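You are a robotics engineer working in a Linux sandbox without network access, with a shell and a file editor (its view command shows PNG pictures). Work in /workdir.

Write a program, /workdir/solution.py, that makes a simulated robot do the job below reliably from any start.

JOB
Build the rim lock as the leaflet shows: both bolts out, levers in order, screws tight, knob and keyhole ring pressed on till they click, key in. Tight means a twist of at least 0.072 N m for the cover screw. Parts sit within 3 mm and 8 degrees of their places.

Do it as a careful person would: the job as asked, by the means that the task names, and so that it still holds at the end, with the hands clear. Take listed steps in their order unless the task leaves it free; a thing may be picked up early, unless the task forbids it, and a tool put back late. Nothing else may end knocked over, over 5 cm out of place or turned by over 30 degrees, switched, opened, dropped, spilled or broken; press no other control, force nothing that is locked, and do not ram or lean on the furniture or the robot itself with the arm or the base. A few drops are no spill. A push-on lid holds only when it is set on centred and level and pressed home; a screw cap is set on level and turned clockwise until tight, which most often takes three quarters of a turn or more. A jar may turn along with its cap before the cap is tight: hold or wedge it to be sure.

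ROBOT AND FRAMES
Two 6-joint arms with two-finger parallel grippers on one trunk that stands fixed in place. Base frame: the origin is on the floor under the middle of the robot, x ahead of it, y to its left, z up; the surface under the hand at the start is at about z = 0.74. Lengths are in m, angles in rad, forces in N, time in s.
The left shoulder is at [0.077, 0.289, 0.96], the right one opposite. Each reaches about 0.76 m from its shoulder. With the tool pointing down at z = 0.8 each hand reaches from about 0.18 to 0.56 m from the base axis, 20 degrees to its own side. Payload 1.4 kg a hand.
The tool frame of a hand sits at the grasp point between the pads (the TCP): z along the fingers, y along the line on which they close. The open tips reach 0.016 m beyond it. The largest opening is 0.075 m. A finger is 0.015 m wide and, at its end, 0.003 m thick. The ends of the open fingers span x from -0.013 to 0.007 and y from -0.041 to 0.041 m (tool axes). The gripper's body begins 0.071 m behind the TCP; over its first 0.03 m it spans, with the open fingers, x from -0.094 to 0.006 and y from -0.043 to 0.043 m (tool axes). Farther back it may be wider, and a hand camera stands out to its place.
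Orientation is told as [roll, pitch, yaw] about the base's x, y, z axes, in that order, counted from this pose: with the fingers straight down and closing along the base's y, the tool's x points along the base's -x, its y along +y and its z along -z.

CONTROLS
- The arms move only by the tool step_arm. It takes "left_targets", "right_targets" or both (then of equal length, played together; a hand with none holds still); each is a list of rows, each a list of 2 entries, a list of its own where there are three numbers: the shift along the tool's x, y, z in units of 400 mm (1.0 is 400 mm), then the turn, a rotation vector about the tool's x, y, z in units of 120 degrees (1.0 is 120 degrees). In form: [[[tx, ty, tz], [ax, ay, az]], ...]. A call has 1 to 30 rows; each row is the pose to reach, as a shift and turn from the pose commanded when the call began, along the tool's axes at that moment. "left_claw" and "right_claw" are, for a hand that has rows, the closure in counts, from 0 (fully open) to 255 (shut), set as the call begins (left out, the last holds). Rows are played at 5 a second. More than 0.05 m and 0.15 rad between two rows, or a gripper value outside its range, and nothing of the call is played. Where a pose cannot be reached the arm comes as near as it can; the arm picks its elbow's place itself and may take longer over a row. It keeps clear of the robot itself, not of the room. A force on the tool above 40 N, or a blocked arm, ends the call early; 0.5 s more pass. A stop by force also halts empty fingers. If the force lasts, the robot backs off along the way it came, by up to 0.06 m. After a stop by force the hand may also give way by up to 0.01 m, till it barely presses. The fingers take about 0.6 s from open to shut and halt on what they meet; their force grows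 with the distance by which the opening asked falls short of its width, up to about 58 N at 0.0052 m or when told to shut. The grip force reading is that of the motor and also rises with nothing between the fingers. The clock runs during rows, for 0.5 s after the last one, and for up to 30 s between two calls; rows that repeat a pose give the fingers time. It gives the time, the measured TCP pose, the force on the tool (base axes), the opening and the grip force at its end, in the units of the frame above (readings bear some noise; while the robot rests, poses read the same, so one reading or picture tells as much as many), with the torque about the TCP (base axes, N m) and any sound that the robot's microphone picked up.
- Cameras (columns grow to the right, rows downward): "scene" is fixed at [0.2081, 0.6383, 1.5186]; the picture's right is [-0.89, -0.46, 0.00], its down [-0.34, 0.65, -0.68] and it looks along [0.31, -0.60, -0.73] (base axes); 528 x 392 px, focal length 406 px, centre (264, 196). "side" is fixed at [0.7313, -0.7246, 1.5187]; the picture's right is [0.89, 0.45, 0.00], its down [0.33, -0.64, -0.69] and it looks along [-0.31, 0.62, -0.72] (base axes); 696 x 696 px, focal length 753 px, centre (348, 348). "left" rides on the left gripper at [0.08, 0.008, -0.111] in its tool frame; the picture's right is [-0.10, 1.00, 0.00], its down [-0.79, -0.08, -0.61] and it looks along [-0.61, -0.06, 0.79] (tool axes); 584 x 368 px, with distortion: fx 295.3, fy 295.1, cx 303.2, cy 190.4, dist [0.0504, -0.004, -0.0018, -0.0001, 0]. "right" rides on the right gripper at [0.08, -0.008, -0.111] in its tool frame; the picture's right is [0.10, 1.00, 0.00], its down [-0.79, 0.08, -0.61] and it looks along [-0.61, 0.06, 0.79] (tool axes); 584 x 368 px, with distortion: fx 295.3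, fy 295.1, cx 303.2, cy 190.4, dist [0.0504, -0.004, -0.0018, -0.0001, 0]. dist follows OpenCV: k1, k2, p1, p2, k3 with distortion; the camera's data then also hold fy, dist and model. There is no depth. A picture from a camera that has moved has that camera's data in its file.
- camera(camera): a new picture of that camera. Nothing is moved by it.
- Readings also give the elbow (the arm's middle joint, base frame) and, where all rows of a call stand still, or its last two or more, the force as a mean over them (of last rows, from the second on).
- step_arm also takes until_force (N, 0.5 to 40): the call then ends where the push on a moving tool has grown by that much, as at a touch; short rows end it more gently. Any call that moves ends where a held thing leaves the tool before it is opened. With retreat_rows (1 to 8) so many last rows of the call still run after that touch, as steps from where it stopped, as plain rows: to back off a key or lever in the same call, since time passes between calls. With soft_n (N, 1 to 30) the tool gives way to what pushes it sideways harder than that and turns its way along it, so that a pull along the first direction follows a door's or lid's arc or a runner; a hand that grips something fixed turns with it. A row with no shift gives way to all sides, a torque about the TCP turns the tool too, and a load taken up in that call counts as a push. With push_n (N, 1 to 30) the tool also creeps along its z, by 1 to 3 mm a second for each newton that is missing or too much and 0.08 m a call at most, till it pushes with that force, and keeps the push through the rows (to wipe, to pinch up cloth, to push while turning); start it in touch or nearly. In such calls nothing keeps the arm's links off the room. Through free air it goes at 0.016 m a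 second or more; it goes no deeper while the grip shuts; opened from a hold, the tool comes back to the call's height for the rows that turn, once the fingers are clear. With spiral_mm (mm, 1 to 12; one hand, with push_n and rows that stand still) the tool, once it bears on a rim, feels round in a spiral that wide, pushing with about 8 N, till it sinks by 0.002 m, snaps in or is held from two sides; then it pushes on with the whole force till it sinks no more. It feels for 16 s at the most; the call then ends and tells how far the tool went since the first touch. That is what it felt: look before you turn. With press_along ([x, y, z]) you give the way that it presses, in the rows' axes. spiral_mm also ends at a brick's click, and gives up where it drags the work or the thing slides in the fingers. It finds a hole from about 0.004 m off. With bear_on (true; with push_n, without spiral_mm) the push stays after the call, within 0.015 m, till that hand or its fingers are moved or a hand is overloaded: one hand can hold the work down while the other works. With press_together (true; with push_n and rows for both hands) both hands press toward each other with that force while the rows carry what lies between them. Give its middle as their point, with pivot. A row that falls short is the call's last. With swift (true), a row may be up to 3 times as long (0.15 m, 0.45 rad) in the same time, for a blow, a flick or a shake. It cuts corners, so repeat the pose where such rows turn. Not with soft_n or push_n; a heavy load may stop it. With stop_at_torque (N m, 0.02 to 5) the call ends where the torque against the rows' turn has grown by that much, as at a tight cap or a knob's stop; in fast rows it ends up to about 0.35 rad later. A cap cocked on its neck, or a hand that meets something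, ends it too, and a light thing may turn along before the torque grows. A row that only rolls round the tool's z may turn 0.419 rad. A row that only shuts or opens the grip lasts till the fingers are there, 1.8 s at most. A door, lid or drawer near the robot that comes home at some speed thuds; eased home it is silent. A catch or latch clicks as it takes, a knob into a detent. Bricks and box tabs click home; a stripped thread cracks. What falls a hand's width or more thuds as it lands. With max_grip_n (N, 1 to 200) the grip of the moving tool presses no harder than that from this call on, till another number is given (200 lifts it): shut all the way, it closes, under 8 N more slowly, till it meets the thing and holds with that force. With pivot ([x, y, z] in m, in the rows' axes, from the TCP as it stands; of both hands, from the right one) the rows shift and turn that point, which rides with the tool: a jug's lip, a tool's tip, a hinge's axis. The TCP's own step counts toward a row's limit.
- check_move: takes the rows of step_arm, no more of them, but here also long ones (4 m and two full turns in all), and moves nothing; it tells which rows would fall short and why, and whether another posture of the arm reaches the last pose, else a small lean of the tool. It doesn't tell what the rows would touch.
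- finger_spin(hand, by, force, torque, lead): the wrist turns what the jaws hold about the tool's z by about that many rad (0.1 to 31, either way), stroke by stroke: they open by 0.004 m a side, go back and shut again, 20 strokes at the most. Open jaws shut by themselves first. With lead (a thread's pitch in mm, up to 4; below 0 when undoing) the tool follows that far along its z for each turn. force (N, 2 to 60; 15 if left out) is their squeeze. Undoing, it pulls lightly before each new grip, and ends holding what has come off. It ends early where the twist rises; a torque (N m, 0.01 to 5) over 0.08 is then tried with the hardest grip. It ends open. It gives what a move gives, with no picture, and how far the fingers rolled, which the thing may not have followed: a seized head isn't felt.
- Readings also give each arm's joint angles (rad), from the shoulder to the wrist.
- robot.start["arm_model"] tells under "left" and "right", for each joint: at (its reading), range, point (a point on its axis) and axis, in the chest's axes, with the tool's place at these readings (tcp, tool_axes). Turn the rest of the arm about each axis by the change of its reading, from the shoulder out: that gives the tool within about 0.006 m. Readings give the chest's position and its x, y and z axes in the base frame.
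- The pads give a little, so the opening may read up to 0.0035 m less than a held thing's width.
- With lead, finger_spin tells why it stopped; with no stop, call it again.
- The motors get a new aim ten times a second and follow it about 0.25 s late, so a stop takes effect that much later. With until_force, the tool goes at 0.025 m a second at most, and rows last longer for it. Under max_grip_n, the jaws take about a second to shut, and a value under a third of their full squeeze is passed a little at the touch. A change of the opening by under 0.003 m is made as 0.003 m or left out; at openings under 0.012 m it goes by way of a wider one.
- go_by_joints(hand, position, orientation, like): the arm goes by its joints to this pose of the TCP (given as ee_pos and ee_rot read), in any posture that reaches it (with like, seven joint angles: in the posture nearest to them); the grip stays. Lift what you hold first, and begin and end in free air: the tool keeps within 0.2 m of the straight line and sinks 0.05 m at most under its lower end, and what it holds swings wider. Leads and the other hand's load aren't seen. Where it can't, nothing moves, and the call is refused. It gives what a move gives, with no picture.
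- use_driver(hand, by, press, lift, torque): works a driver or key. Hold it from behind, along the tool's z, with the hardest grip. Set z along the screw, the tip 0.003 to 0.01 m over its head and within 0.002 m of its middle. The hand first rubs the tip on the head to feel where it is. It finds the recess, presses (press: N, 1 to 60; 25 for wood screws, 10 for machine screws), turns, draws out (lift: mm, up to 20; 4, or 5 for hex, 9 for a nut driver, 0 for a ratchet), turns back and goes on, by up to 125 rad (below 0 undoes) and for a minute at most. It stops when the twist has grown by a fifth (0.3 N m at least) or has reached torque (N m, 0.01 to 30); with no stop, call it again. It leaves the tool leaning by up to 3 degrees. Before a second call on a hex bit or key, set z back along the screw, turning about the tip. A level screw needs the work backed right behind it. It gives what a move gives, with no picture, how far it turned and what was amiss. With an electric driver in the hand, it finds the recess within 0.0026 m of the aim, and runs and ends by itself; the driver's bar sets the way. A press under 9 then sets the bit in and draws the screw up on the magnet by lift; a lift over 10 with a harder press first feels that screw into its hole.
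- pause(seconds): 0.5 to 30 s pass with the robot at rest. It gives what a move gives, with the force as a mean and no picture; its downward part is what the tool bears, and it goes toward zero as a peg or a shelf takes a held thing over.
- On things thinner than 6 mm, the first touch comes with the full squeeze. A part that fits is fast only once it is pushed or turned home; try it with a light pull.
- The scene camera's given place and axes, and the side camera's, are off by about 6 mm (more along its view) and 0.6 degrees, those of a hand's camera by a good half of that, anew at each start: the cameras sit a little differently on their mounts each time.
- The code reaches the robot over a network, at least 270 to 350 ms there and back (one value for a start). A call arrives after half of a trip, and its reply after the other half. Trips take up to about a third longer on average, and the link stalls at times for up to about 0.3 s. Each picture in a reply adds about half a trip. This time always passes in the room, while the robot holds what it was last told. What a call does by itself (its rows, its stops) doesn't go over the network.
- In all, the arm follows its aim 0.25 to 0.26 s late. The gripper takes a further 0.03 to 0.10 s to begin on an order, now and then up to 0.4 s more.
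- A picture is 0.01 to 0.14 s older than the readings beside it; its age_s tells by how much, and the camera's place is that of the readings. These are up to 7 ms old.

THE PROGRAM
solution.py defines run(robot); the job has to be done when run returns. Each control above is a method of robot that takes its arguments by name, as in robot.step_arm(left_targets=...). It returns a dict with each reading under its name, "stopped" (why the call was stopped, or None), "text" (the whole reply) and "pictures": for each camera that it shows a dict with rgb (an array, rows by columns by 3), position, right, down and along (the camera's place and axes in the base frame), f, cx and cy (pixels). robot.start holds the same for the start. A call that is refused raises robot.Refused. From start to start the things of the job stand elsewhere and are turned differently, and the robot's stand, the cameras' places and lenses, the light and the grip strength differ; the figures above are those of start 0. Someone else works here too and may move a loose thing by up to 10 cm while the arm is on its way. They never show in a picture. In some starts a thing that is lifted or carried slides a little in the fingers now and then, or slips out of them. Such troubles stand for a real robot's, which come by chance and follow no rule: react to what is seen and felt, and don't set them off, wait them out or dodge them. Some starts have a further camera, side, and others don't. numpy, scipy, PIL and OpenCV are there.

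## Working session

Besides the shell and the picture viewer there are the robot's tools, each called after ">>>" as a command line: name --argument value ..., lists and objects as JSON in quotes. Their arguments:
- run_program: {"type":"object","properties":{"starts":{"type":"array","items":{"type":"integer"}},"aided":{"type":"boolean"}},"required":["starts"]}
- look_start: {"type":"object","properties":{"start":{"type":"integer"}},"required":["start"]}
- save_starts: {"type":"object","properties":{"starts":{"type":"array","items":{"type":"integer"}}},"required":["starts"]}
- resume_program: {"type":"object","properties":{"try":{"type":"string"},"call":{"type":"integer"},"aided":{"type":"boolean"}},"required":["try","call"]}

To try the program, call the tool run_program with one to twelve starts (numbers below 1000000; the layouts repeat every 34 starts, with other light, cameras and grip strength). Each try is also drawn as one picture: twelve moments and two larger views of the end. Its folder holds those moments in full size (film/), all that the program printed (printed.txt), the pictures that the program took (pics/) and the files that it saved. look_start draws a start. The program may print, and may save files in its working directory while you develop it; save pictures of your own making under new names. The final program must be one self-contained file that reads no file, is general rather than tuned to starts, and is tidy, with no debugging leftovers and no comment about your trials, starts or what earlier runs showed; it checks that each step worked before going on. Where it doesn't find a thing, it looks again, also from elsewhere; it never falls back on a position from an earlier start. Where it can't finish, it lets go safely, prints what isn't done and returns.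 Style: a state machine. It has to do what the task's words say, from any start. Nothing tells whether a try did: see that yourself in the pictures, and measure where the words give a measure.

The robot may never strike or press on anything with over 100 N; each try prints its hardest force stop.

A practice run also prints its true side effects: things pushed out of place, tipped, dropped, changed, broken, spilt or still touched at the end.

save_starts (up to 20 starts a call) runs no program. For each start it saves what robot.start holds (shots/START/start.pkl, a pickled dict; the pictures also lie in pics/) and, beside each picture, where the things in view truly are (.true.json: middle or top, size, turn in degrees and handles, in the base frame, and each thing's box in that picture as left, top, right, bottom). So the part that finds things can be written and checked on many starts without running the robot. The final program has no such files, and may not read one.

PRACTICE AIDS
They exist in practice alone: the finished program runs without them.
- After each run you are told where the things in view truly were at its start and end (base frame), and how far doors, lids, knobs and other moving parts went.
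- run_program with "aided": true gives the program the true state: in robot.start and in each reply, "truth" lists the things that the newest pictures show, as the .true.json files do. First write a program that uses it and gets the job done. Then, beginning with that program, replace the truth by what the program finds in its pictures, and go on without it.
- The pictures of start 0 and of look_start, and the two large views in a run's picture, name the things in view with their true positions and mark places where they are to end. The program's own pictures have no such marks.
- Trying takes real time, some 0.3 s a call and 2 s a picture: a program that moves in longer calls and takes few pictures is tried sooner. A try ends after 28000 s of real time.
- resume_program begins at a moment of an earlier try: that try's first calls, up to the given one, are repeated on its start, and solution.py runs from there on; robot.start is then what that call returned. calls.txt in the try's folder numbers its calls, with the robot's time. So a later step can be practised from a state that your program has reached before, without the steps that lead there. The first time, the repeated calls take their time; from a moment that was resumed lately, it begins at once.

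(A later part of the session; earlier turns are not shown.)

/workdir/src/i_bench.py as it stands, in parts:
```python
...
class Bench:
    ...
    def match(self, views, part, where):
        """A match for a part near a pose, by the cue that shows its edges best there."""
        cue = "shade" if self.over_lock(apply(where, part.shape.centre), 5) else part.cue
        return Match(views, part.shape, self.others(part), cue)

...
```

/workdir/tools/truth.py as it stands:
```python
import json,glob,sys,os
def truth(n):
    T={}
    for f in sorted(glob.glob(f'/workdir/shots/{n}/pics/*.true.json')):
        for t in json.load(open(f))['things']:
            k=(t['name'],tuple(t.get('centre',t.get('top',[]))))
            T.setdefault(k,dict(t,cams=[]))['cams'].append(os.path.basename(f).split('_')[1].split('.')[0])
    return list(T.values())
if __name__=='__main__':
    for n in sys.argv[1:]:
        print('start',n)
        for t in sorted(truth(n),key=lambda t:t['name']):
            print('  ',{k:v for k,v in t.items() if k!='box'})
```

```bash
cd /workdir && ls runs/051_start1025 && cat > tools/exams.py <<'E'
import sys,re
run,lo,hi=sys.argv[1],int(sys.argv[2]),int(sys.argv[3]); row=''
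for l in open(f'/workdir/runs/{run}/log.txt'):
    m=re.match(r'\s*(\d+)\s+[\d.]+ (.*)',l)
    if not m or not lo<=int(m[1])<=hi: continue
    t=m[2].strip()
    if t.startswith('EXAMINE'): row=m[1]+' '+t[8:]
    elif t.startswith('CONV'): 
        if row: row+=' '+t[t.index('score'):].replace('score ','s').replace('agreement ','a')
        else: print(m[1],t)
    elif t.startswith('fits'): print('  ',row,t[t.index('->'):][:90]); row=''
    elif t.startswith(('== find','SETBACK','suspects','== uncover','plan')): print(m[1],t[:150].split('(real')[0])
E
python3 tools/exams.py 051_start1025 255 830; echo; python3 tools/exams.py 051_start1029 600 1420; echo; python3 tools/exams.py 051_start1038 630 1100; python3 tools/truth.py 9 | head -30
```

```text
calls.txt
clutter.pkl
events.pkl
film
film.png
log.txt
pics
printed.txt
snap
solution.py
262 SETBACK pick yellow lever Setback('stopped in row 6 (right hand): the held thing left the tool; the commanded pose is now the measured one')
266 == find yellow lever 
280 suspects [444.0 90.9] [546.0 100.9] [626.0 58.9] [796.0 150.9] last [391.0 76.7 797.2]
   280 [444.0 90.9 752.0] s0.28 a0.04 -> False []
   286 [546.0 100.9 752.0] s0.12 a-0.27 -> False []
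   292 [626.0 58.9 752.0] s0.20 a-0.06 -> False []
367 suspects last [391.0 76.7 797.2]
   437 [391.1 77.0 753.3] s0.38 a0.00 -> False []
444 suspects [204.0 6.0] [224.0 -232.0] [184.0 270.0] [216.0 210.0] [298.0 -102.0] [820.0 150.0] last [391.0 76.7 797.2]
   444 [204.0 6.0 752.0] s0.09 a0.99 -> False []
   451 [224.0 -232.0 752.0] s0.11 a0.59 -> False []
   457 [184.0 270.0 752.0] s0.12 a-0.52 -> False []
464 == uncover yellow lever 
492 plan right cost 8.0 width 23.8 at [307.2 -17.4 747.6] tilt 8° relay to [308.4 -17.3 740.0]
492 == find yellow lever 
500 suspects [308.0 -310.0] last [463.3 -314.1 750.4]
   500 [308.0 -310.0 752.0] s0.18 a-0.65 -> False []
573 suspects last [463.3 -314.1 750.4]
   635 [390.9 77.2 755.3] s0.29 a-0.00 -> False []
642 suspects [222.0 -238.0] [216.0 -376.0] [820.0 -288.0] [522.0 -660.0] [296.0 -110.0] [196.0 -22.0] last [463.3 -314.1 750.4]
   642 [222.0 -238.0 752.0] s0.23 a0.57 -> False []
   649 [216.0 -376.0 752.0] s0.13 a0.73 -> False []
   655 [820.0 -288.0 752.0] s0.32 a0.63 -> False []
661 SETBACK find yellow lever Setback('the yellow lever was not found')
664 == find yellow lever 
672 suspects [306.0 -308.0] last [463.3 -314.1 750.4]
   672 [306.0 -308.0 752.0] s0.07 a-0.74 -> False []
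745 suspects [308.0 -308.0] last [463.3 -314.1 750.4]
   808 [391.0 77.0 754.4] s0.24 a0.00 -> False []
814 suspects [222.0 -240.0] [224.0 -386.0] [166.0 -420.0] [820.0 -288.0] [302.0 -104.0] [180.0 -60.0] last [463.3 -314.1 750.4]
   814 [222.0 -240.0 752.0] s0.13 a0.74 -> False []
   821 [224.0 -386.0 752.0] s0.19 a0.35 -> False []
   827 [166.0 -420.0 752.0] -> False []
827 SETBACK find yellow lever Setback('the yellow lever was not found')
830 == find yellow lever 

600 CONVINCING spring score 0.19 agreement 0.74
    -> False [('0.22', '[710.3 -88.7 805.6]', [0.07, 0.99, -0.08])]
654 suspects [212.0 56.0] [194.0 110.0] [302.0 -106.0] [186.0 -82.0] [166.0 226.0] [216.0 -150.0] last [400.0 0.0 840.0]
   654 [212.0 56.0 752.0] s0.04 a0.81 -> False []
   662 [194.0 110.0 752.0] s0.06 a0.88 -> False []
   669 [302.0 -106.0 752.0] s0.02 a0.23 -> False []
   743 [217.3 17.1 746.3] s0.08 a0.09 -> False []
   750 [608.7 -73.1 746.0] s0.17 a-0.64 -> False []
757 suspects [302.0 -104.0] [228.0 24.0] [180.0 -82.0] [222.0 -158.0] [206.0 144.0] [188.0 -130.0] last [400.0 0.0 840.0]
   757 [302.0 -104.0 752.0] s0.03 a0.50 -> False []
   764 [180.0 -82.0 752.0] s0.16 a0.95 -> False [('0.14', '[226.7 -72.1 744.9]', [0.99, -0.12, 0.01])]
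   772 [222.0 -158.0 752.0] s0.08 a0.87 -> False []
779 plan right cost 3.2 width 12 at [710.3 -88.7 805.6] tilt 61° direct
783 SETBACK pick spring Setback('the spring is not where it was')
786 == find spring 
794 suspects [712.0 -82.7] [714.0 -60.7] [710.0 -96.7] [716.0 -38.7] [718.0 -16.7] [708.0 -114.7] last [710.3 -88.7 805.6]
   794 [712.0 -82.7 752.0] s0.04 a0.71 -> False []
   800 [714.0 -60.7 752.0] s0.12 a0.75 -> False []
   806 [716.0 -38.7 752.0] s0.12 a0.81 -> False []
870 suspects [712.0 -82.0] [710.0 -96.0] [714.0 -60.0] [716.0 -38.0] [708.0 -114.0] [718.0 -16.0] last [710.3 -88.7 805.6]
   870 [708.0 -114.0 752.0] s0.12 a0.88 -> False []
   878 [718.0 -16.0 752.0] s0.11 a0.77 -> False []
   884 [720.0 6.0 752.0] s0.17 a0.78 -> False []
   953 [610.1 -72.1 746.0] s0.20 a-0.68 -> False []
   963 [298.8 -97.3 745.9] s0.04 a0.19 -> False []
969 suspects [712.0 -82.0] [714.0 -60.0] [716.0 -38.0] [718.0 -16.0] [720.0 6.0] [706.0 -138.0] last [710.3 -88.7 805.6]
   969 [712.0 -82.0 752.0] s0.07 a0.66 -> False []
   975 [714.0 -60.0 752.0] s0.04 a0.65 -> False []
   981 [716.0 -38.0 752.0] s0.13 a0.74 -> False []
987 == uncover spring 
1013 plan right cost 6.4 width 23.8 at [324.4 -368.4 747.3] tilt 0° relay to [323.8 -368.3 740.0]
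1013 == find spring 
1020 suspects [474.0 -358.0] [698.0 -296.0] [556.0 -274.0] [588.0 -380.0] [700.0 -202.0] [214.0 -232.0] last [471.5 -329.9 751.1]
   1020 [474.0 -358.0 752.0] s0.29 a-0.10 -> False []
   1028 [698.0 -296.0 752.0] s0.09 a0.89 -> False []
   1034 [556.0 -274.0 752.0] s0.20 a0.01 -> False []
1098 suspects [472.0 -358.0] [698.0 -294.0] [558.0 -276.0] [700.0 -202.0] [702.0 -176.0] [226.0 -404.0] last [471.5 -329.9 751.1]
   1098 [700.0 -202.0 752.0] s0.18 a0.91 -> False []
   1106 [702.0 -176.0 752.0] s0.09 a0.87 -> False []
   1113 [226.0 -404.0 752.0] s0.02 a0.87 -> False []
   1175 [472.6 -359.0 745.6] s0.48 a-0.00 -> False []
   1182 [615.0 -69.4 746.0] s0.16 a-0.73 -> False []
1189 suspects [474.0 -360.0] [698.0 -296.0] [302.0 -108.0] [588.0 -380.0] [546.0 -392.0] [548.0 -270.0] last [471.5 -329.9 751.1]
   1189 [698.0 -296.0 752.0] s0.13 a0.97 -> False []
   1195 [302.0 -108.0 752.0] s0.04 a0.37 -> False []
   1201 [588.0 -380.0 752.0] s0.19 a0.10 -> False []
1208 SETBACK find spring Setback('the spring was not found')
1211 == find spring 
1217 suspects [472.0 -358.0] [698.0 -296.0] [554.0 -272.0] [588.0 -380.0] [214.0 -232.0] [226.0 -196.0] last [471.5 -329.9 751.1]
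   1217 [472.0 -358.0 752.0] s0.49 a-0.05 -> False []
   1225 [698.0 -296.0 752.0] s0.30 a0.99 -> False []
   1231 [554.0 -272.0 752.0] s0.14 a0.09 -> False []
1295 suspects [472.0 -358.0] [698.0 -296.0] [558.0 -276.0] [700.0 -202.0] [702.0 -176.0] [226.0 -404.0] last [471.5 -329.9 751.1]
   1295 [700.0 -202.0 752.0] s0.12 a0.90 -> False []
   1303 [702.0 -176.0 752.0] s0.12 a0.80 -> False []
   1309 [226.0 -404.0 752.0] s0.08 a0.88 -> False []
   1382 [471.2 -356.8 745.4] s0.35 a-0.10 -> False []
   1390 [614.3 -68.7 745.5] s0.15 a-0.61 -> False []
1397 suspects [698.0 -294.0] [474.0 -358.0] [550.0 -272.0] [298.0 -108.0] [702.0 -176.0] [700.0 -200.0] last [471.5 -329.9 751.1]
   1397 [698.0 -294.0 752.0] s0.13 a0.95 -> False []
   1403 [550.0 -272.0 752.0] s0.14 a0.02 -> False []
   1409 [298.0 -108.0 752.0] s0.04 a0.44 -> False []
1416 SETBACK find spring Setback('the spring was not found')
1419 == find spring 

635 CONVINCING first screw score 0.21 agreement 1.00
    -> True [('0.46', '[475.1 -107.9 747.0]', [-0.16, -0.97, -0.18])]
635 plan left cost 11.6 width 8.8 at [475.1 -107.9 747.0] tilt 26° relay to [309.6 165.4 742.6]
640 SETBACK pick first screw Setback('the first screw is not where it was')
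643 == find first screw 
653 suspects [478.0 -60.0] [372.0 -34.0] [590.0 -72.0] [436.0 -14.0] [428.0 -42.0] [404.0 -106.0] last [475.1 -107.9 747.0]
   653 [478.0 -60.0 752.0] s0.13 a-0.06 -> False []
   661 [372.0 -34.0 752.0] s0.03 a-0.26 -> False []
   671 [590.0 -72.0 752.0] s0.12 a-0.08 -> False []
734 suspects [478.0 -60.0] [372.0 -34.0] [404.0 -106.0] [590.0 -72.0] [574.0 -10.0] [428.0 -42.0] last [475.1 -107.9 747.0]
   734 [404.0 -106.0 752.0] s0.22 a0.14 -> False []
   743 [574.0 -10.0 752.0] s0.04 a0.11 -> False []
   753 [428.0 -42.0 752.0] s0.02 a-0.17 -> False []
   828 [399.5 -106.0 744.5] s0.23 a0.10 -> False []
   836 [427.9 72.3 743.0] s0.23 a-0.54 -> False []
845 suspects [402.0 -104.0] [704.0 -270.0] [720.0 -94.0] [706.0 -282.0] [338.0 -218.0] [698.0 -234.0] last [475.1 -107.9 747.0]
   845 [704.0 -270.0 752.0] s0.16 a0.94 -> False []
   853 [720.0 -94.0 752.0] s0.01 a0.97 -> False []
   859 [338.0 -218.0 752.0] s0.04 a0.32 -> False []
865 SETBACK find first screw Setback('the first screw was not found')
868 == find first screw 
877 suspects [500.0 -132.0] [478.0 -60.0] [372.0 -34.0] [406.0 -106.0] [428.0 -42.0] [436.0 -14.0] last [475.1 -107.9 747.0]
   877 [500.0 -132.0 752.0] s0.15 a-0.19 -> False []
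   884 [478.0 -60.0 752.0] s0.11 a-0.05 -> False []
   890 [372.0 -34.0 752.0] s0.04 a-0.16 -> False []
954 suspects [500.0 -132.0] [478.0 -60.0] [372.0 -34.0] [404.0 -106.0] [428.0 -42.0] [574.0 -10.0] last [475.1 -107.9 747.0]
   954 [404.0 -106.0 752.0] s0.22 a0.16 -> False [('0.23', '[398.6 -104.9 743.5]', [-0.83, 0.54, 0.15])]
   963 [428.0 -42.0 752.0] s0.01 a-0.16 -> False []
   971 [574.0 -10.0 752.0] s0.02 a0.08 -> False []
   1046 [398.3 -106.9 744.0] s0.23 a0.10 -> False []
   1054 [793.2 288.8 744.5] s0.14 a0.28 -> False [('0.17', '[789.7 284.2 745.6]', [-0.89, -0.05, 0.45])]
1062 suspects [402.0 -106.0] [694.0 -210.0] [346.0 -216.0] [558.0 -28.0] [698.0 -234.0] [700.0 -246.0] last [475.1 -107.9 747.0]
   1062 [694.0 -210.0 752.0] s0.14 a0.85 -> False []
   1069 [346.0 -216.0 752.0] s0.04 a-0.05 -> False []
   1076 [558.0 -28.0 752.0] s0.01 a0.00 -> False []
1085 plan right cost 7.6 width 8.8 at [398.6 -104.9 744.0] tilt 0° relay to [450.2 -381.4 742.4]
start 9
   {'name': 'bevelled brass bolt', 'centre': [0.297, -0.055, 0.748], 'size': [0.145, 0.02, 0.016], 'yaw': 117.0, 'tilt': 0, 'foot_top_z': [0.74, 0.756], 'cams': ['left', 'right', 'scene', 'side']}
   {'name': 'black lock cover', 'centre': [0.463, -0.339, 0.758], 'size': [0.15, 0.112, 0.014], 'yaw': -179.0, 'tilt': 7, 'foot_top_z': [0.74, 0.777], 'cams': ['left', 'right', 'scene', 'side']}
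   {'name': 'blue lock lever', 'centre': [0.495, 0.09, 0.755], 'size': [0.073, 0.028, 0.003], 'yaw': -90.0, 'tilt': 0, 'foot_top_z': [0.754, 0.757], 'cams': ['left', 'right', 'scene', 'side']}
   {'name': 'brass deadbolt', 'centre': [0.554, -0.054, 0.749], 'size': [0.116, 0.024, 0.019], 'yaw': 92.0, 'tilt': 0, 'foot_top_z': [0.74, 0.759], 'cams': ['left', 'right', 'scene', 'side']}
   {'name': 'brass follower', 'centre': [0.423, -0.517, 0.749], 'size': [0.018, 0.04, 0.018], 'yaw': -83.0, 'tilt': 0, 'foot_top_z': [0.74, 0.758], 'cams': ['left', 'right', 'scene', 'side']}
   {'name': 'brass keyhole ring', 'centre': [0.499, -0.228, 0.744], 'size': [0.033, 0.033, 0.009], 'yaw': 167.0, 'tilt': 0, 'foot_top_z': [0.74, 0.749], 'cams': ['left', 'right', 'scene', 'side']}
   {'name': 'brass knob rose', 'centre': [0.301, 0.082, 0.744], 'size': [0.046, 0.046, 0.008], 'yaw': -169.0, 'tilt': 0, 'foot_top_z': [0.74, 0.748], 'cams': ['left', 'right', 'scene', 'side']}
   {'name': 'cover screw', 'centre': [0.608, -0.083, 0.744], 'size': [0.009, 0.009, 0.018], 'yaw': -37.0, 'tilt': 79, 'foot_top_z': [0.737, 0.75], 'cams': ['left', 'right', 'scene', 'side']}
   {'name': 'cover screw', 'centre': [0.408, 0.176, 0.743], 'size': [0.009, 0.009, 0.018], 'yaw': 160.0, 'tilt': 80, 'foot_top_z': [0.736, 0.751], 'cams': ['left', 'right', 'scene', 'side']}
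   {'name': 'green lock lever', 'centre': [0.611, 0.09, 0.755], 'size': [0.073, 0.028, 0.003], 'yaw': -90.0, 'tilt': 0, 'foot_top_z': [0.754, 0.757], 'cams': ['left', 'right', 'scene', 'side']}
   {'name': 'long bit key', 'centre': [0.319, 0.207, 0.743], 'size': [0.032, 0.014, 0.085], 'yaw': 40.0, 'tilt': 97, 'foot_top_z': [0.731, 0.755], 'cams': ['left', 'right', 'scene', 'side']}
   {'name': 'red lock lever', 'centre': [0.553, 0.09, 0.755], 'size': [0.073, 0.028, 0.003], 'yaw': -90.0, 'tilt': 0, 'foot_top_z': [0.754, 0.757], 'cams': ['left', 'right', 'scene', 'side']}
   {'name': 'square spindle', 'centre': [0.499, 0.259, 0.771], 'size': [0.008, 0.008, 0.054], 'yaw': -109.0, 'tilt': 0, 'foot_top_z': [0.744, 0.798], 'cams': ['left', 'right', 'scene', 'side']}
   {'name': 'white china knob', 'centre': [0.717, 0.206, 0.764], 'size': [0.049, 0.049, 0.048], 'yaw': 106.0, 'tilt': 0, 'foot_top_z': [0.74, 0.788], 'cams': ['left', 'right', 'scene', 'side']}
   {'name': 'white lock lever', 'centre': [0.437, 0.09, 0.755], 'size': [0.073, 0.028, 0.003], 'yaw': -90.0, 'tilt': 0, 'foot_top_z': [0.754, 0.757], 'cams': ['left', 'right', 'scene', 'side']}
   {'name': 'yellow lock lever', 'centre': [0.379, 0.09, 0.755], 'size': [0.073, 0.028, 0.003], 'yaw': -90.0, 'tilt': 0, 'foot_top_z': [0.754, 0.757], 'cams': ['left', 'right', 'scene', 'side']}
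```

```bash
cd /workdir && python3 tools/exams.py 051_start1041 1060 1700 | cut -c1-140; echo; python3 tools/exams.py 051_start1052 470 1000 | cut -c1-140; echo;  python3 tools/exams.py 051_start1023 530 600 | cut -c1-140; python3 tools/exams.py 051_start1049 540 580 | cut -c1-140;  python3 tools/exams.py 051_start1050 690 960 | cut -c1-140
```

```text
1070 SETBACK fit spindle Setback('the spindle sits badly in the fingers')
1080 plan right cost 0.7 width 8 at [332.4 37.1 767.0] tilt 0° direct
1085 SETBACK pick spindle Setback('the spindle is not where it was')
1088 == find spindle 
   1088 [332.4 37.1 767.0] s0.53 a0.71 -> True [('0.60', '[331.3 25.2 745.6]', [-0.97, 0.24, 0.04])]
1096 plan right cost 5.8 width 7.7 at [331.3 25.2 745.6] tilt 44° direct
1137 CONVINCING spindle score 0.31 agreement -0.51
1137 SETBACK check spindle Setback('the spindle is not seen in its place')
1140 == find spindle 
1150 suspects [308.0 -86.0] [362.0 -90.0] [652.0 -248.0] [318.0 -48.0] [590.0 -376.0] last [438.7 -245.6 779.4]
   1150 [308.0 -86.0 752.0] s0.14 a0.21 -> False []
   1156 [362.0 -90.0 752.0] s0.08 a-0.28 -> False []
   1162 [652.0 -248.0 752.0] s0.26 a0.73 -> False []
1227 suspects [318.0 -42.0] [378.0 -42.0] [558.0 -394.0] [562.0 -488.0] [436.0 -42.0] [496.0 -42.0] last [438.7 -245.6 779.4]
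   1227 [318.0 -42.0 752.0] s0.21 a0.01 -> False []
   1235 [378.0 -42.0 752.0] s0.08 a0.14 -> False []
   1243 [558.0 -394.0 752.0] s0.32 a0.10 -> False []
1285 SETBACK find spindle Setback('the right hand fell short of a pose')
1285 == find spindle 
1285 suspects [318.0 -42.0] [378.0 -42.0] [558.0 -394.0] [562.0 -488.0] [436.0 -42.0] [496.0 -42.0] last [438.7 -245.6 779.4]
   1285 [562.0 -488.0 752.0] s0.32 a0.12 -> False []
   1294 [436.0 -42.0 752.0] s0.16 a-0.17 -> False []
   1300 [496.0 -42.0 752.0] s0.19 a-0.25 -> False []
1306 suspects [318.0 -42.0] [378.0 -42.0] [558.0 -394.0] [562.0 -488.0] [436.0 -42.0] [496.0 -42.0] last [438.7 -245.6 779.4]
   1306 [236.0 -660.0 752.0] s0.01 a-0.51 -> False []
   1313 [796.0 -452.0 752.0] s0.21 a0.45 -> False []
   1385 [197.2 38.1 766.8] s0.39 a0.59 -> False [('0.32', '[180.2 2.6 755.2]', [-0.03, 0.9, 0.44])]
   1391 [218.4 504.8 767.0] s0.10 a0.64 -> False []
1397 suspects [252.0 -208.0] [564.0 -492.0] [650.0 -196.0] [654.0 -298.0] [648.0 -84.0] [656.0 -356.0] last [438.7 -245.6 779.4]
   1397 [252.0 -208.0 752.0] s0.07 a-0.03 -> False []
   1404 [564.0 -492.0 752.0] s0.36 a0.27 -> False [('0.27', '[544.0 -503.2 746.0]', [0.08, -0.99, -0.08])]
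   1411 [650.0 -196.0 752.0] s0.23 a0.89 -> False []
1418 plan left cost 22.1 width 0.0 at [180.2 2.6 755.2] tilt 51° drag [77.9 45.0 0.0]
1424 SETBACK drag spindle Setback('the spindle is not where it was')
1427 == find spindle 
1436 suspects [178.0 257.6] [294.0 -6.4] [520.0 -376.4] [546.0 -494.4] last [180.2 2.6 755.2]
   1436 [178.0 257.6 752.0] s0.35 a0.47 -> False [('0.30', '[184.3 336.0 757.1]', [0.84, -0.21, 0.5])]
   1444 [294.0 -6.4 752.0] s0.28 a0.00 -> False []
   1452 [520.0 -376.4 752.0] s0.36 a0.16 -> False [('0.25', '[537.3 -378.4 745.7]', [-0.02, 1.0, -0.06])]
1520 suspects [318.0 -42.0] [376.0 -42.0] [436.0 -40.0] [498.0 -40.0] [554.0 -390.0] [560.0 -490.0] last [180.2 2.6 755.2]
   1520 [318.0 -42.0 752.0] s0.21 a0.01 -> False []
   1528 [376.0 -42.0 752.0] s0.08 a0.15 -> False []
   1536 [436.0 -40.0 752.0] s0.18 a-0.14 -> False []
1607 suspects [176.0 14.0] [176.0 130.0] [174.0 -136.0] [250.0 -210.0] [178.0 304.0] [172.0 -238.0] last [180.2 2.6 755.2]
   1607 [176.0 14.0 752.0] s0.31 a0.59 -> False [('0.21', '[182.9 21.3 747.1]', [0.4, -0.91, 0.1])]
   1615 [176.0 130.0 752.0] s0.37 a0.68 -> False [('0.34', '[184.4 198.4 749.5]', [-0.33, -0.92, 0.22])]
   1621 [174.0 -136.0 752.0] s0.26 a0.81 -> False [('0.23', '[183.8 -207.9 746.5]', [0.67, -0.74, -0.13])]
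1630 plan left cost 16.0 width 0.0 at [184.4 198.4 749.5] tilt 47° drag [47.6 27.5 0.0]
1640 == find spindle 
1649 suspects [294.0 -4.7] [512.0 -4.7] [516.0 121.3] last [234.1 225.8 748.9]
   1649 [294.0 -4.7 752.0] s0.22 a0.00 -> False []
   1657 [512.0 -4.7 752.0] s0.42 a0.22 -> True [('0.44', '[474.1 -12.4 756.9]', [-0.09, -0.89, -0.45])]
1664 plan left cost 12.2 width 8 at [474.1 -12.4 756.9] tilt 19° handover
1678 SETBACK pick spindle Setback('the fingers missed the spindle')
1681 == find spindle 
1690 suspects [436.0 -44.3] [378.0 -40.3] [428.0 -116.3] [496.0 -44.3] [320.0 -46.3] [550.0 -44.3] last [473.9 -11.7 756.7]
   1690 [436.0 -44.3 752.0] s0.10 a0.05 -> False []

482 CONVINCING follower score 0.67 agreement 0.87
482 SETBACK choose spring Setback('no hand can get at the spring')
485 == find spring 
   485 [174.3 30.0 746.0] s0.47 a1.00 -> True [('0.72', '[179.5 29.9 747.2]', [0.82, 0.57, 0.09])]
491 plan left cost 21.8 width 0.0 at [179.5 29.9 746.0] tilt 47° drag [77.9 45.0 0.0]
502 == find spring 
   502 [256.2 73.6 746.1] s0.17 a-0.04 -> False []
523 suspects [184.0 26.0] [348.0 18.0] [462.0 188.0] last [256.2 73.6 746.1]
   523 [184.0 26.0 752.0] s0.43 a0.12 -> False []
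   529 [348.0 18.0 752.0] s0.31 a-0.20 -> False []
   536 [462.0 188.0 752.0] s0.06 a0.03 -> False []
603 suspects [182.0 28.0] [442.0 180.0] [320.0 -660.0] last [256.2 73.6 746.1]
   603 [442.0 180.0 752.0] s0.10 a0.00 -> False []
   611 [320.0 -660.0 752.0] s0.19 a-0.97 -> False []
   679 [182.1 26.8 746.9] s0.30 a0.10 -> False []
   686 [348.6 -585.5 746.1] s0.05 a0.24 -> False []
693 suspects [198.0 -18.0] [180.0 28.0] [568.0 2.0] [566.0 72.0] [564.0 102.0] [570.0 -62.0] last [256.2 73.6 746.1]
   693 [198.0 -18.0 752.0] s0.04 a0.50 -> False []
   699 [568.0 2.0 752.0] s0.09 a0.86 -> False []
   706 [566.0 72.0 752.0] s0.11 a0.74 -> False []
716 == uncover spring 
742 plan right cost 5.7 width 23.8 at [320.9 -250.3 747.0] tilt 7° relay to [322.4 -248.9 740.0]
742 == find spring 
749 suspects [448.0 -214.0] [480.0 -216.0] [460.0 -254.0] [454.0 -320.0] [498.0 -332.0] [432.0 88.0] last [461.1 -269.7 753.7]
   749 [448.0 -214.0 752.0] s0.13 a0.17 -> False []
   755 [480.0 -216.0 752.0] s0.23 a0.03 -> False []
   761 [460.0 -254.0 752.0] s0.34 a0.10 -> False []
831 suspects [474.0 -218.0] [450.0 -216.0] [456.0 -318.0] [460.0 -252.0] [496.0 -334.0] [182.0 28.0] last [461.1 -269.7 753.7]
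   831 [456.0 -318.0 752.0] s0.13 a0.04 -> False []
   840 [496.0 -334.0 752.0] s0.18 a0.03 -> False []
   846 [182.0 28.0 752.0] s0.50 a0.29 -> True [('0.49', '[181.5 27.6 746.2]', [-0.92, -0.39, 0.08])]
853 SETBACK choose spring Setback('no hand can get at the spring')
856 == find spring 
   856 [181.5 27.6 746.0] s0.38 a-0.14 -> False []
868 suspects [184.0 29.9] [254.0 95.9] [320.0 107.9] [444.0 -192.1] [374.0 75.9] [374.0 115.9] last [181.5 27.6 746.0]
   868 [254.0 95.9 752.0] s0.05 a0.00 -> False []
   876 [320.0 107.9 752.0] s0.07 a-0.21 -> False []
   891 [444.0 -192.1 752.0] s0.16 a0.08 -> False []
956 suspects [180.0 28.0] [406.0 62.0] [358.0 34.0] [404.0 20.0] [442.0 180.0] [450.0 -216.0] last [181.5 27.6 746.0]
   956 [406.0 62.0 752.0] s0.49 a-0.18 -> True [('0.48', '[404.1 33.7 752.4]', [-0.99, 0.15, -0.02])]
962 SETBACK choose spring Setback('no hand can get at the spring')
965 == find spring 
979 suspects [444.0 -193.3] [182.0 26.7] [272.0 250.7] [258.0 96.7] last [404.1 33.7 752.4]
   979 [444.0 -193.3 752.0] s0.15 a0.08 -> False []
   986 [182.0 26.7 752.0] s0.51 a0.34 -> True [('0.46', '[182.0 26.9 747.6]', [-0.82, -0.56, 0.11])]
994 SETBACK choose spring Setback('no hand can get at the spring')
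997 == find spring 

540 CONVINCING spring score 0.88 agreement 0.63
540 SETBACK check spring Setback('the spring is not seen in its place')
543 == find spring 
552 suspects [458.0 -108.7] [344.0 7.3] last [457.3 -107.2 762.8]
   552 [458.0 -108.7 752.0] s0.79 a0.33 -> True [('0.82', '[458.3 -107.4 757.2]', [-0.4, 0.92, -0.06])]
558 SETBACK choose spring Setback('no hand can get at the spring')
561 == find spring 
570 suspects [458.0 -106.2] [344.0 5.8] [202.0 -388.2] last [458.3 -107.4 757.2]
   570 [458.0 -106.2 752.0] s0.75 a0.32 -> True [('0.74', '[458.2 -107.8 757.2]', [0.2, 0.98, -0.02])]
576 SETBACK choose spring Setback('no hand can get at the spring')
579 == find spring 
588 suspects [458.0 -106.6] [344.0 5.4] [202.0 -388.6] last [458.2 -107.8 757.2]
   588 [458.0 -106.6 752.0] s0.81 a0.31 -> True [('0.76', '[457.5 -107.8 760.3]', [-0.32, 0.94, 0.06])]
594 SETBACK choose spring Setback('no hand can get at the spring')
597 == find spring 
551 CONVINCING spring score 0.41 agreement 0.81
551 SETBACK check spring Setback('the spring is not seen in its place')
554 == find spring 
565 suspects [514.0 132.3] last [511.7 127.6 767.6]
   565 [514.0 132.3 752.0] s0.69 a0.44 -> True [('0.74', '[513.0 129.5 762.8]', [-0.99, -0.11, 0.11])]
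571 plan left cost 5.2 width 12 at [513.0 129.5 762.8] tilt 7° direct
696 CONVINCING spring score 0.67 agreement 0.73
696 SETBACK check spring Setback('the spring is not seen in its place')
699 == find spring 
709 suspects [552.0 -44.8] [496.0 -14.8] last [550.9 -52.4 766.6]
   709 [552.0 -44.8 752.0] s0.63 a0.35 -> True [('0.66', '[550.9 -49.4 766.0]', [-0.98, -0.15, -0.15])]
718 plan right cost 3.1 width 12 at [550.9 -49.4 766.0] tilt 16° direct
754 SETBACK fit spring Setback('stopped in row 2 (right hand): the force on the tool passed its limit at 40 N (the readings are from after t
758 == find spring 
773 suspects [552.0 -40.8] [560.0 -134.8] last [552.7 -46.4 773.4]
   773 [552.0 -40.8 752.0] s0.65 a0.35 -> True [('0.65', '[551.8 -46.0 764.9]', [-0.99, -0.15, 0.0])]
782 plan right cost 5.2 width 12 at [551.8 -46.0 764.9] tilt 24° direct
792 SETBACK pick spring Setback('something is in the way of the right hand')
795 == find spring 
807 suspects [552.0 -41.0] [560.0 -135.0] last [551.5 -46.0 763.9]
   807 [552.0 -41.0 752.0] s0.63 a0.35 -> True [('0.59', '[552.4 -45.2 763.2]', [-0.96, -0.29, 0.01])]
816 SETBACK choose spring Setback('no hand can get at the spring')
819 == find spring 
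830 suspects [552.0 -39.4] [496.0 -13.4] [562.0 -133.4] last [552.4 -45.2 763.2]
   830 [552.0 -39.4 752.0] s0.69 a0.35 -> True [('0.61', '[551.7 -46.1 764.8]', [-0.95, -0.3, -0.08])]
839 plan right cost 11.1 width 12 at [551.7 -46.1 764.8] tilt 26° relay to [410.7 -358.5 745.6]
870 plan right cost 2.3 width 12 at [418.3 -357.6 746.0] tilt 23° direct
906 CONVINCING spring score 0.52 agreement 0.66
906 SETBACK check spring Setback('the spring is not seen in its place')
909 == find spring 
919 suspects [552.0 -42.7] [496.0 -14.7] [562.0 -134.7] last [551.1 -45.5 761.5]
   919 [552.0 -42.7 752.0] s0.30 a0.20 -> False [('0.20', '[551.8 -46.5 768.3]', [0.79, -0.44, -0.42])]
   928 [496.0 -14.7 752.0] s0.15 a-0.03 -> False []
   935 [562.0 -134.7 752.0] s0.48 a0.20 -> True [('0.38', '[551.5 -50.7 766.9]', [-0.99, -0.14, 0.06])]
942 plan right cost 3.3 width 23.8 at [571.5 -334.7 761.4] tilt 22° direct
```

```bash
cd /workdir && cat tools/checks.py; cat src/d_view.py src/d_wfit.py
```

```text
"""differential scores of all checks"""
from ev import *
import re
from snap import load_snap
rows=[]
for f in sorted(sum((glob.glob('/workdir/runs/%s*'%a) for a in sys.argv[1:]),[])):
    run=os.path.basename(f); more=[]; V,F=events(run,more); L=open(f+'/log.txt').read()
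    adds={e[2]:e for e,_ in more if e[0]=='add'}; job=None
    for o in F:
        if len(o.views)!=2 or o.views[0].vid not in adds: continue
        name=adds[o.views[0].vid][1]; m=re.search(r'^ *%d .*CONVINCING .* agreement (\S+)'%o.call,L,re.M)
        if name not in ('spring','spindle','key','first screw','second screw','keyhole ring','rose','follower'): continue
        befores=[V[adds[v.vid][3]] for v in o.views]
        match=Match(befores,o.shape,o.others); frame=pose(apply(o.found,o.shape.centre))
        s0=match.score(o.found); s1=match.score(match.refine(o.found,frame,sigmas((1,1,1),(1.5,1.5,2)),(1.5,1,.7,.7)))
        slips = steps(6, 1), steps(6, 1), steps(3, 3), [0], [0], steps(9, 3)
        s2,w2=_track(match,o.guess,pose(apply(o.guess,o.shape.centre)),sigmas((1,1,1),(1.5,1.5,2)),slips) if 0 else track(match,o.guess,pose(apply(o.guess,o.shape.centre)),sigmas((1,1,1),(1.5,1.5,2)),slips)
        t=twist_between(o.guess,o.found,o.shape.centre); bad=bool(re.search(r'^ *%d .*SETBACK check'%o.call,L,re.M))
        rows.append((name,run[-4:],o.call,o.score,s0,s1,s2,float(m[1]) if m else 9,bad,t))
pickle.dump(rows,open('/tmp/checks.pkl','wb'))
for name in sorted({r[0] for r in rows}):
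    A=np.array([r[3:8] for r in rows if r[0]==name]); print(name,len(A),'now',np.percentile(A[:,0],[0,10,50]).round(2),'before same',np.percentile(A[:,1],[50,90,100]).round(2),'before tracked',np.percentile(A[:,3],[50,90,100]).round(2),'diff',np.percentile(A[:,0]-A[:,1],[0,10,50]).round(2),'agr',np.percentile(A[:,4],[0,10,50]).round(2))
    for r in rows:
        if r[0]==name and (r[8] or r[3]-r[4]<0.15): print('    ',r[1],r[2],np.round(r[3:8],2),r[8],r[9][:3].round(1),np.degrees(r[9][3:]).round(0))
# ---------------------------------------------------------------- pictures and edge fitting

def sample(image, uv):
    """Bilinear samples of an image at an array of pixel positions."""
    count = uv[..., 0].size
    grid = np.zeros((count // 1024 + 1, 1024, 2), np.float32)
    grid.reshape(-1, 2)[:count] = uv.reshape(-1, 2)
    values = cv2.remap(image, grid, None, cv2.INTER_LINEAR, borderMode=cv2.BORDER_REPLICATE)
    return values.reshape(-1, *image.shape[2:])[:count].reshape(uv.shape[:-1] + image.shape[2:])


@functools.cache
def pixel_rays(size, middle, focal, distortion):
    """The line of sight of each pixel, in the camera's axes."""
    uv = np.dstack(np.meshgrid(*map(np.arange, size)))
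    xy = cv2.undistortPoints(((uv - middle) / focal).reshape(-1, 1, 2), np.eye(3), np.array(distortion))
    return np.dstack([xy.reshape(uv.shape), np.ones(uv.shape[:2])]).astype(np.float32)


def past_platform(points, eyes):
    """Tells which points the platform does not hide."""
    sights = (eyes - points)[..., 0] / np.maximum((eyes - points)[..., 2], 1)
    crossings = [points[..., 0] + sights * np.maximum(np.minimum(level, eyes[..., 2]) - points[..., 2], 0)
                 for level in PLATFORM_LEVELS]
    return (np.minimum(*crossings) > PLATFORM_FRONT + 4) | (points[..., 2] > PLATFORM_LEVELS[1])


def colour_balance(rgb):
    """Gains that undo a camera's colour cast, judged by the greenest part of a picture, which is the table."""
    pixels = cv2.blur(rgb, (5, 5)).reshape(-1, 3) + 8.0
    green = pixels[:, 1] / pixels[:, 0]
    table = np.median(pixels[green > np.percentile(green, 75)], axis=0)
    return np.float32(TABLE_COLOUR * table[1] / table)


class View:
    """One picture of a hand camera, with the camera's pose and the hand's own shapes in its frame."""
    COLOURS = np.array([[0.3, 0.55, 0.15], [0.6, -0.6, 0.0], [0.4, 0.4, -0.8]], np.float32)

    def __init__(self, picture, camera=None):
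        self.picture, self.rgb = picture, picture["rgb"]
        self.focal = np.array([picture["f"], picture["fy"]])
        self.middle = np.array([picture["cx"], picture["cy"]]) - 0.5
        self.distortion = np.array(picture["dist"])
        self.camera, self.balance = camera, 1.0
        self.hand = []
        self.materials = None
        self.scene = {}

    @property
    def eye(self):
        return self.camera[:3, 3]

    def project(self, points):
        """Pixel positions; points out of sight land far outside the picture."""
        local = (points - self.eye) @ self.camera[:3, :3]
        xy = local[..., :2] / np.maximum(local[..., 2:], 1e-3)
        xy = np.clip(xy, -2, 2)
        x, y = xy[..., 0], xy[..., 1]
        k1, k2, p1, p2 = self.distortion[:4]
        r = x * x + y * y
        skew = np.stack([2 * p1 * x * y + p2 * (r + 2 * x * x), p1 * (r + 2 * y * y) + 2 * p2 * x * y], -1)
        return (xy * (1 + k1 * r + k2 * r * r)[..., None] + skew) * self.focal + self.middle

    def ground(self, height):
        """The point of a level plane that each pixel shows."""
        rays = pixel_rays(self.rgb.shape[1::-1], *map(tuple, (self.middle, self.focal, self.distortion))) @ self.camera[:3, :3].T
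        return self.eye + rays * (height - self.eye[2]) / np.minimum(rays[..., 2:], -0.05)

    def keep(self, things):
        """Makes it a picture to compare later ones with, by noting where the things now are."""
        self.scene = {thing: thing.where for thing in things}
        return self

    def shows(self, uv, margin=3):
        return ((uv > margin) & (uv < np.array(self.rgb.shape[1::-1]) - 1 - margin)).all(-1)

    def tints(self, blur):
        """Log of brightness, of green over red and of blue over green at each pixel."""
        rgb = (cv2.GaussianBlur(np.float32(self.rgb), (0, 0), blur) + 8) * self.balance
        r, g, b = np.moveaxis(np.log(np.minimum(rgb, 255 * np.min(self.balance))), -1, 0)
        return np.dstack([(r + g + b) / 3, g - r, b - g])

    def slopes(self, cue, coarse):
        """Gradients as a tensor per pixel, scaled so that the picture's grain is about 1.

        The cue "shade" takes brightness and colour, "tint" only the table's green, which
        passes over the highlights on steel.
        """
        if coarse:
            tensor = self.slopes(cue, False)
            return cv2.GaussianBlur(tensor / (1 + (tensor[..., :1] + tensor[..., 2:]) / 30), (0, 0), 1.0)
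        if cue == "shade":
            image = cv2.GaussianBlur(self.rgb.astype(np.float32), (0, 0), 0.7) @ self.COLOURS.T
            least = 0.004 * cv2.GaussianBlur(image[..., 0], (0, 0), 4)[..., None] + 0.1
        else:
            image, least = self.tints(0.9)[..., 1:] * np.float32([1, 0]), 0.002
        gx, gy = (cv2.Scharr(image, cv2.CV_32F, *d) / 32 for d in ((1, 0), (0, 1)))
        scale = np.hypot(1.5 * np.median(np.abs(gx[:150:2, ::2]), axis=(0, 1)), least).astype(np.float32) * 1.7
        gx, gy = gx / scale, gy / scale
        return np.dstack([np.einsum("ijk,ijk->ij", a, b) for a, b in ((gx, gx), (gx, gy), (gy, gy))])

    def contrast(self, uv, normals, cue, coarse=False):
        """Strength of the edge that runs across each normal, less that of one along it."""
        xx, xy, yy = np.moveaxis(sample(self.slopes(cue, coarse), uv), -1, 0)
        u, v = np.moveaxis(normals.astype(np.float32), -1, 0)
        across = np.maximum(xx * (u * u) + xy * (2 * u * v) + yy * (v * v), 0)
        return np.maximum(np.sqrt(across) - np.sqrt(np.maximum(xx + yy - across, 0)), 0)

    def hand_shapes(self):
        return [(shape, self.camera @ where) for shape, where in self.hand]

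    def sees(self, points, things=()):
        """Tells which points lie in the picture, hidden neither by the robot nor by the things."""
        seen = self.shows(self.project(points)) & past_platform(points, self.eye)
        for shape, where in [*self.hand_shapes(), *things]:
            back = inv(where)
            seen[seen] = ~shape.hides(apply(back, points[seen]), apply(back, self.eye))
        return seen

    def visible_edges(self, shape, where, others=(), most=10000):
        """Points and tangents, in the shape's frame, of its edges that this picture shows."""
        rows = shape.edges(apply(inv(where), self.eye))
        rows = rows[::len(rows) // most + 1]
        probes = apply(where, rows[:, :3] + 0.5 * rows[:, 6:])
        rows = rows[self.sees(probes, [(shape, where), *others]) & (probes[:, 2] > TABLE - 3)]
        return rows[:, :3], rows[:, 3:6]

    def outline(self, points, tangents):
        """Pixel positions, unit normals and lengths in pixels of edge pieces."""
        uv = self.project(points)
        along = self.project(points + tangents) - uv
        return uv, unit(along[..., ::-1] * (1, -1)), np.linalg.norm(along, axis=-1)

    def edge_offsets(self, uv, normals, spread, cue):
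        """How far along each normal the picture's nearest edge lies, and how far to trust it."""
        steps = np.arange(-np.ceil(2.5 * spread + 1), np.ceil(2.5 * spread + 1) + 0.1, 0.5)
        across = normals[:, None]
        line, along = uv[:, None] + across * steps[:, None], across[..., ::-1] * (1, -1)
        profile = sum(self.contrast(line + s * along, across, cue) for s in (-1, 0, 1)) / 3
        before, here, after = profile[:, :-4], profile[:, 2:-2], profile[:, 4:]
        peak = (here >= profile[:, 1:-3]) & (here > profile[:, 3:-1]) & (here > np.maximum(before, after))
        offsets = steps[2:-2] + 0.5 * (after - before) / np.maximum(2 * here - before - after, 1e-6)
        votes = peak * np.sqrt(here) * here ** 2 / (here ** 2 + 6) * np.exp(-0.5 * (offsets / spread) ** 2)
        return (votes * np.where(peak, offsets, 0)).sum(1) / (votes.sum(1) + 1e-9), votes.sum(1) / (votes.sum(1) + 0.7)



def twist_about(frame, twist):
    """The motion, in the base frame, of a twist given in the axes of `frame`."""
    return frame @ pose(twist[:3], rot(twist[3:])) @ inv(frame)


def pixel_motion(view, points, frame):
    """How the points' pixels move with each of the six parts of a twist."""
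    axes = frame[:3, :3].T
    moves = [*axes, *np.cross(axes[:, None], points - frame[:3, 3])]
    uv = view.project(points)
    return np.stack([(view.project(points + 1e-3 * move) - uv) * 1e3 for move in moves], -1)


class Match:
    """Lays a shape's edges over those in some pictures."""

    def __init__(self, views, shape, others=(), cue="shade"):
        self.views, self.shape, self.others, self.cue = views, shape, others, cue
        self.covariance = None

    def _edges(self, where, most):
        """For each picture, up to `most` of the visible edge pieces in the shape's own frame."""
        for view in self.views:
            points, tangents = view.visible_edges(self.shape, where, self.others, most)
            if len(points) > 5:
                yield view, points, tangents

    def search(self, guess, frame, *ranges):
        """The best of the poses on a grid of twists (six ranges, in mm and degrees) about `frame`."""
        twists = np.array(list(itertools.product(*ranges))) * sigmas(1, 1)
        total = -1e-4 * np.linalg.norm(twists, axis=1)
        for view, points, tangents in self._edges(guess, 500):
            points, tangents = apply(guess, points), tangents @ guess[:3, :3].T
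            uv, normals, lengths = view.outline(points, tangents)
            motion = pixel_motion(view, points, frame).reshape(-1, 6)
            for chunk in np.array_split(np.arange(len(twists)), len(twists) // 2000 + 1):
                moved = uv + (twists[chunk] @ motion.T).reshape(len(chunk), -1, 2)
                contrast = view.contrast(moved, normals, self.cue, coarse=True)
                total[chunk] += (contrast / (contrast + 2)) @ np.minimum(lengths, 1.5)
        return twist_about(frame, twists[total.argmax()]) @ guess

    def refine(self, guess, frame, doubt, spreads=(2.5, 1.5, 1, 0.7, 0.7)):
        """Least-squares pose near the guess; `doubt` holds the guess's spread in the axes of `frame`."""
        twist, where = np.zeros(6), guess
        for step, spread in enumerate(spreads):
            if step in (0, len(spreads) - 2):
                edges = list(self._edges(where, 2500))
            normal, pull = np.diag(doubt ** -2.0), -twist / doubt ** 2
            for view, points, tangents in edges:
                points = apply(where, points)
                uv, normals, lengths = view.outline(points, tangents @ where[:3, :3].T)
                offsets, trust = view.edge_offsets(uv, normals, spread, self.cue)
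                rows = np.einsum("nik,ni->nk", pixel_motion(view, points, frame), normals)
                weights = trust * np.minimum(lengths, 1.5) / (2 + spread ** 2)
                normal += (rows.T * weights) @ rows
                pull += rows.T @ (weights * offsets)
            twist += np.linalg.solve(normal, pull * (1.5 if step < len(spreads) - 1 else 1))
            where = twist_about(frame, twist) @ guess
        axes = np.kron(np.eye(2), frame[:3, :3])
        self.covariance = axes @ np.linalg.inv(normal) @ axes.T
        return where

    def ribbing(self, view, where):
        """A factor for how plainly a picture shows the coils of a spring; 1 if it cannot tell."""
        if self.shape is not SPRING or np.linalg.norm(view.eye - where[:3, 3]) > 280:
            return 1.0
        points = apply(where, [(x, 0, z) for x in (-2, 0, 2) for z in steps(9, 0.5)])
        uv, normals, _ = view.outline(points, where[:3, 2])
        contrast = view.contrast(uv, normals[:, ::-1] * (1, -1), "shade")[view.sees(points, self.others)]
        return (np.sum(0.3 + 2.5 * contrast / (contrast + 3)) + 10) / (len(contrast) + 10)

    def score(self, where):
        """The share, from 0 to 1, of the shape's visible edges that the pictures bear out."""
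        found, expected = 0.0, 15.0
        for view, points, tangents in self._edges(where, 1500):
            uv, normals, lengths = view.outline(apply(where, points), tangents @ where[:3, :3].T)
            found += view.edge_offsets(uv, normals, 0.7, self.cue)[1] @ np.minimum(lengths, 1.5) * self.ribbing(view, where)
            expected += np.minimum(lengths, 1.5).sum()
        return found / expected
```

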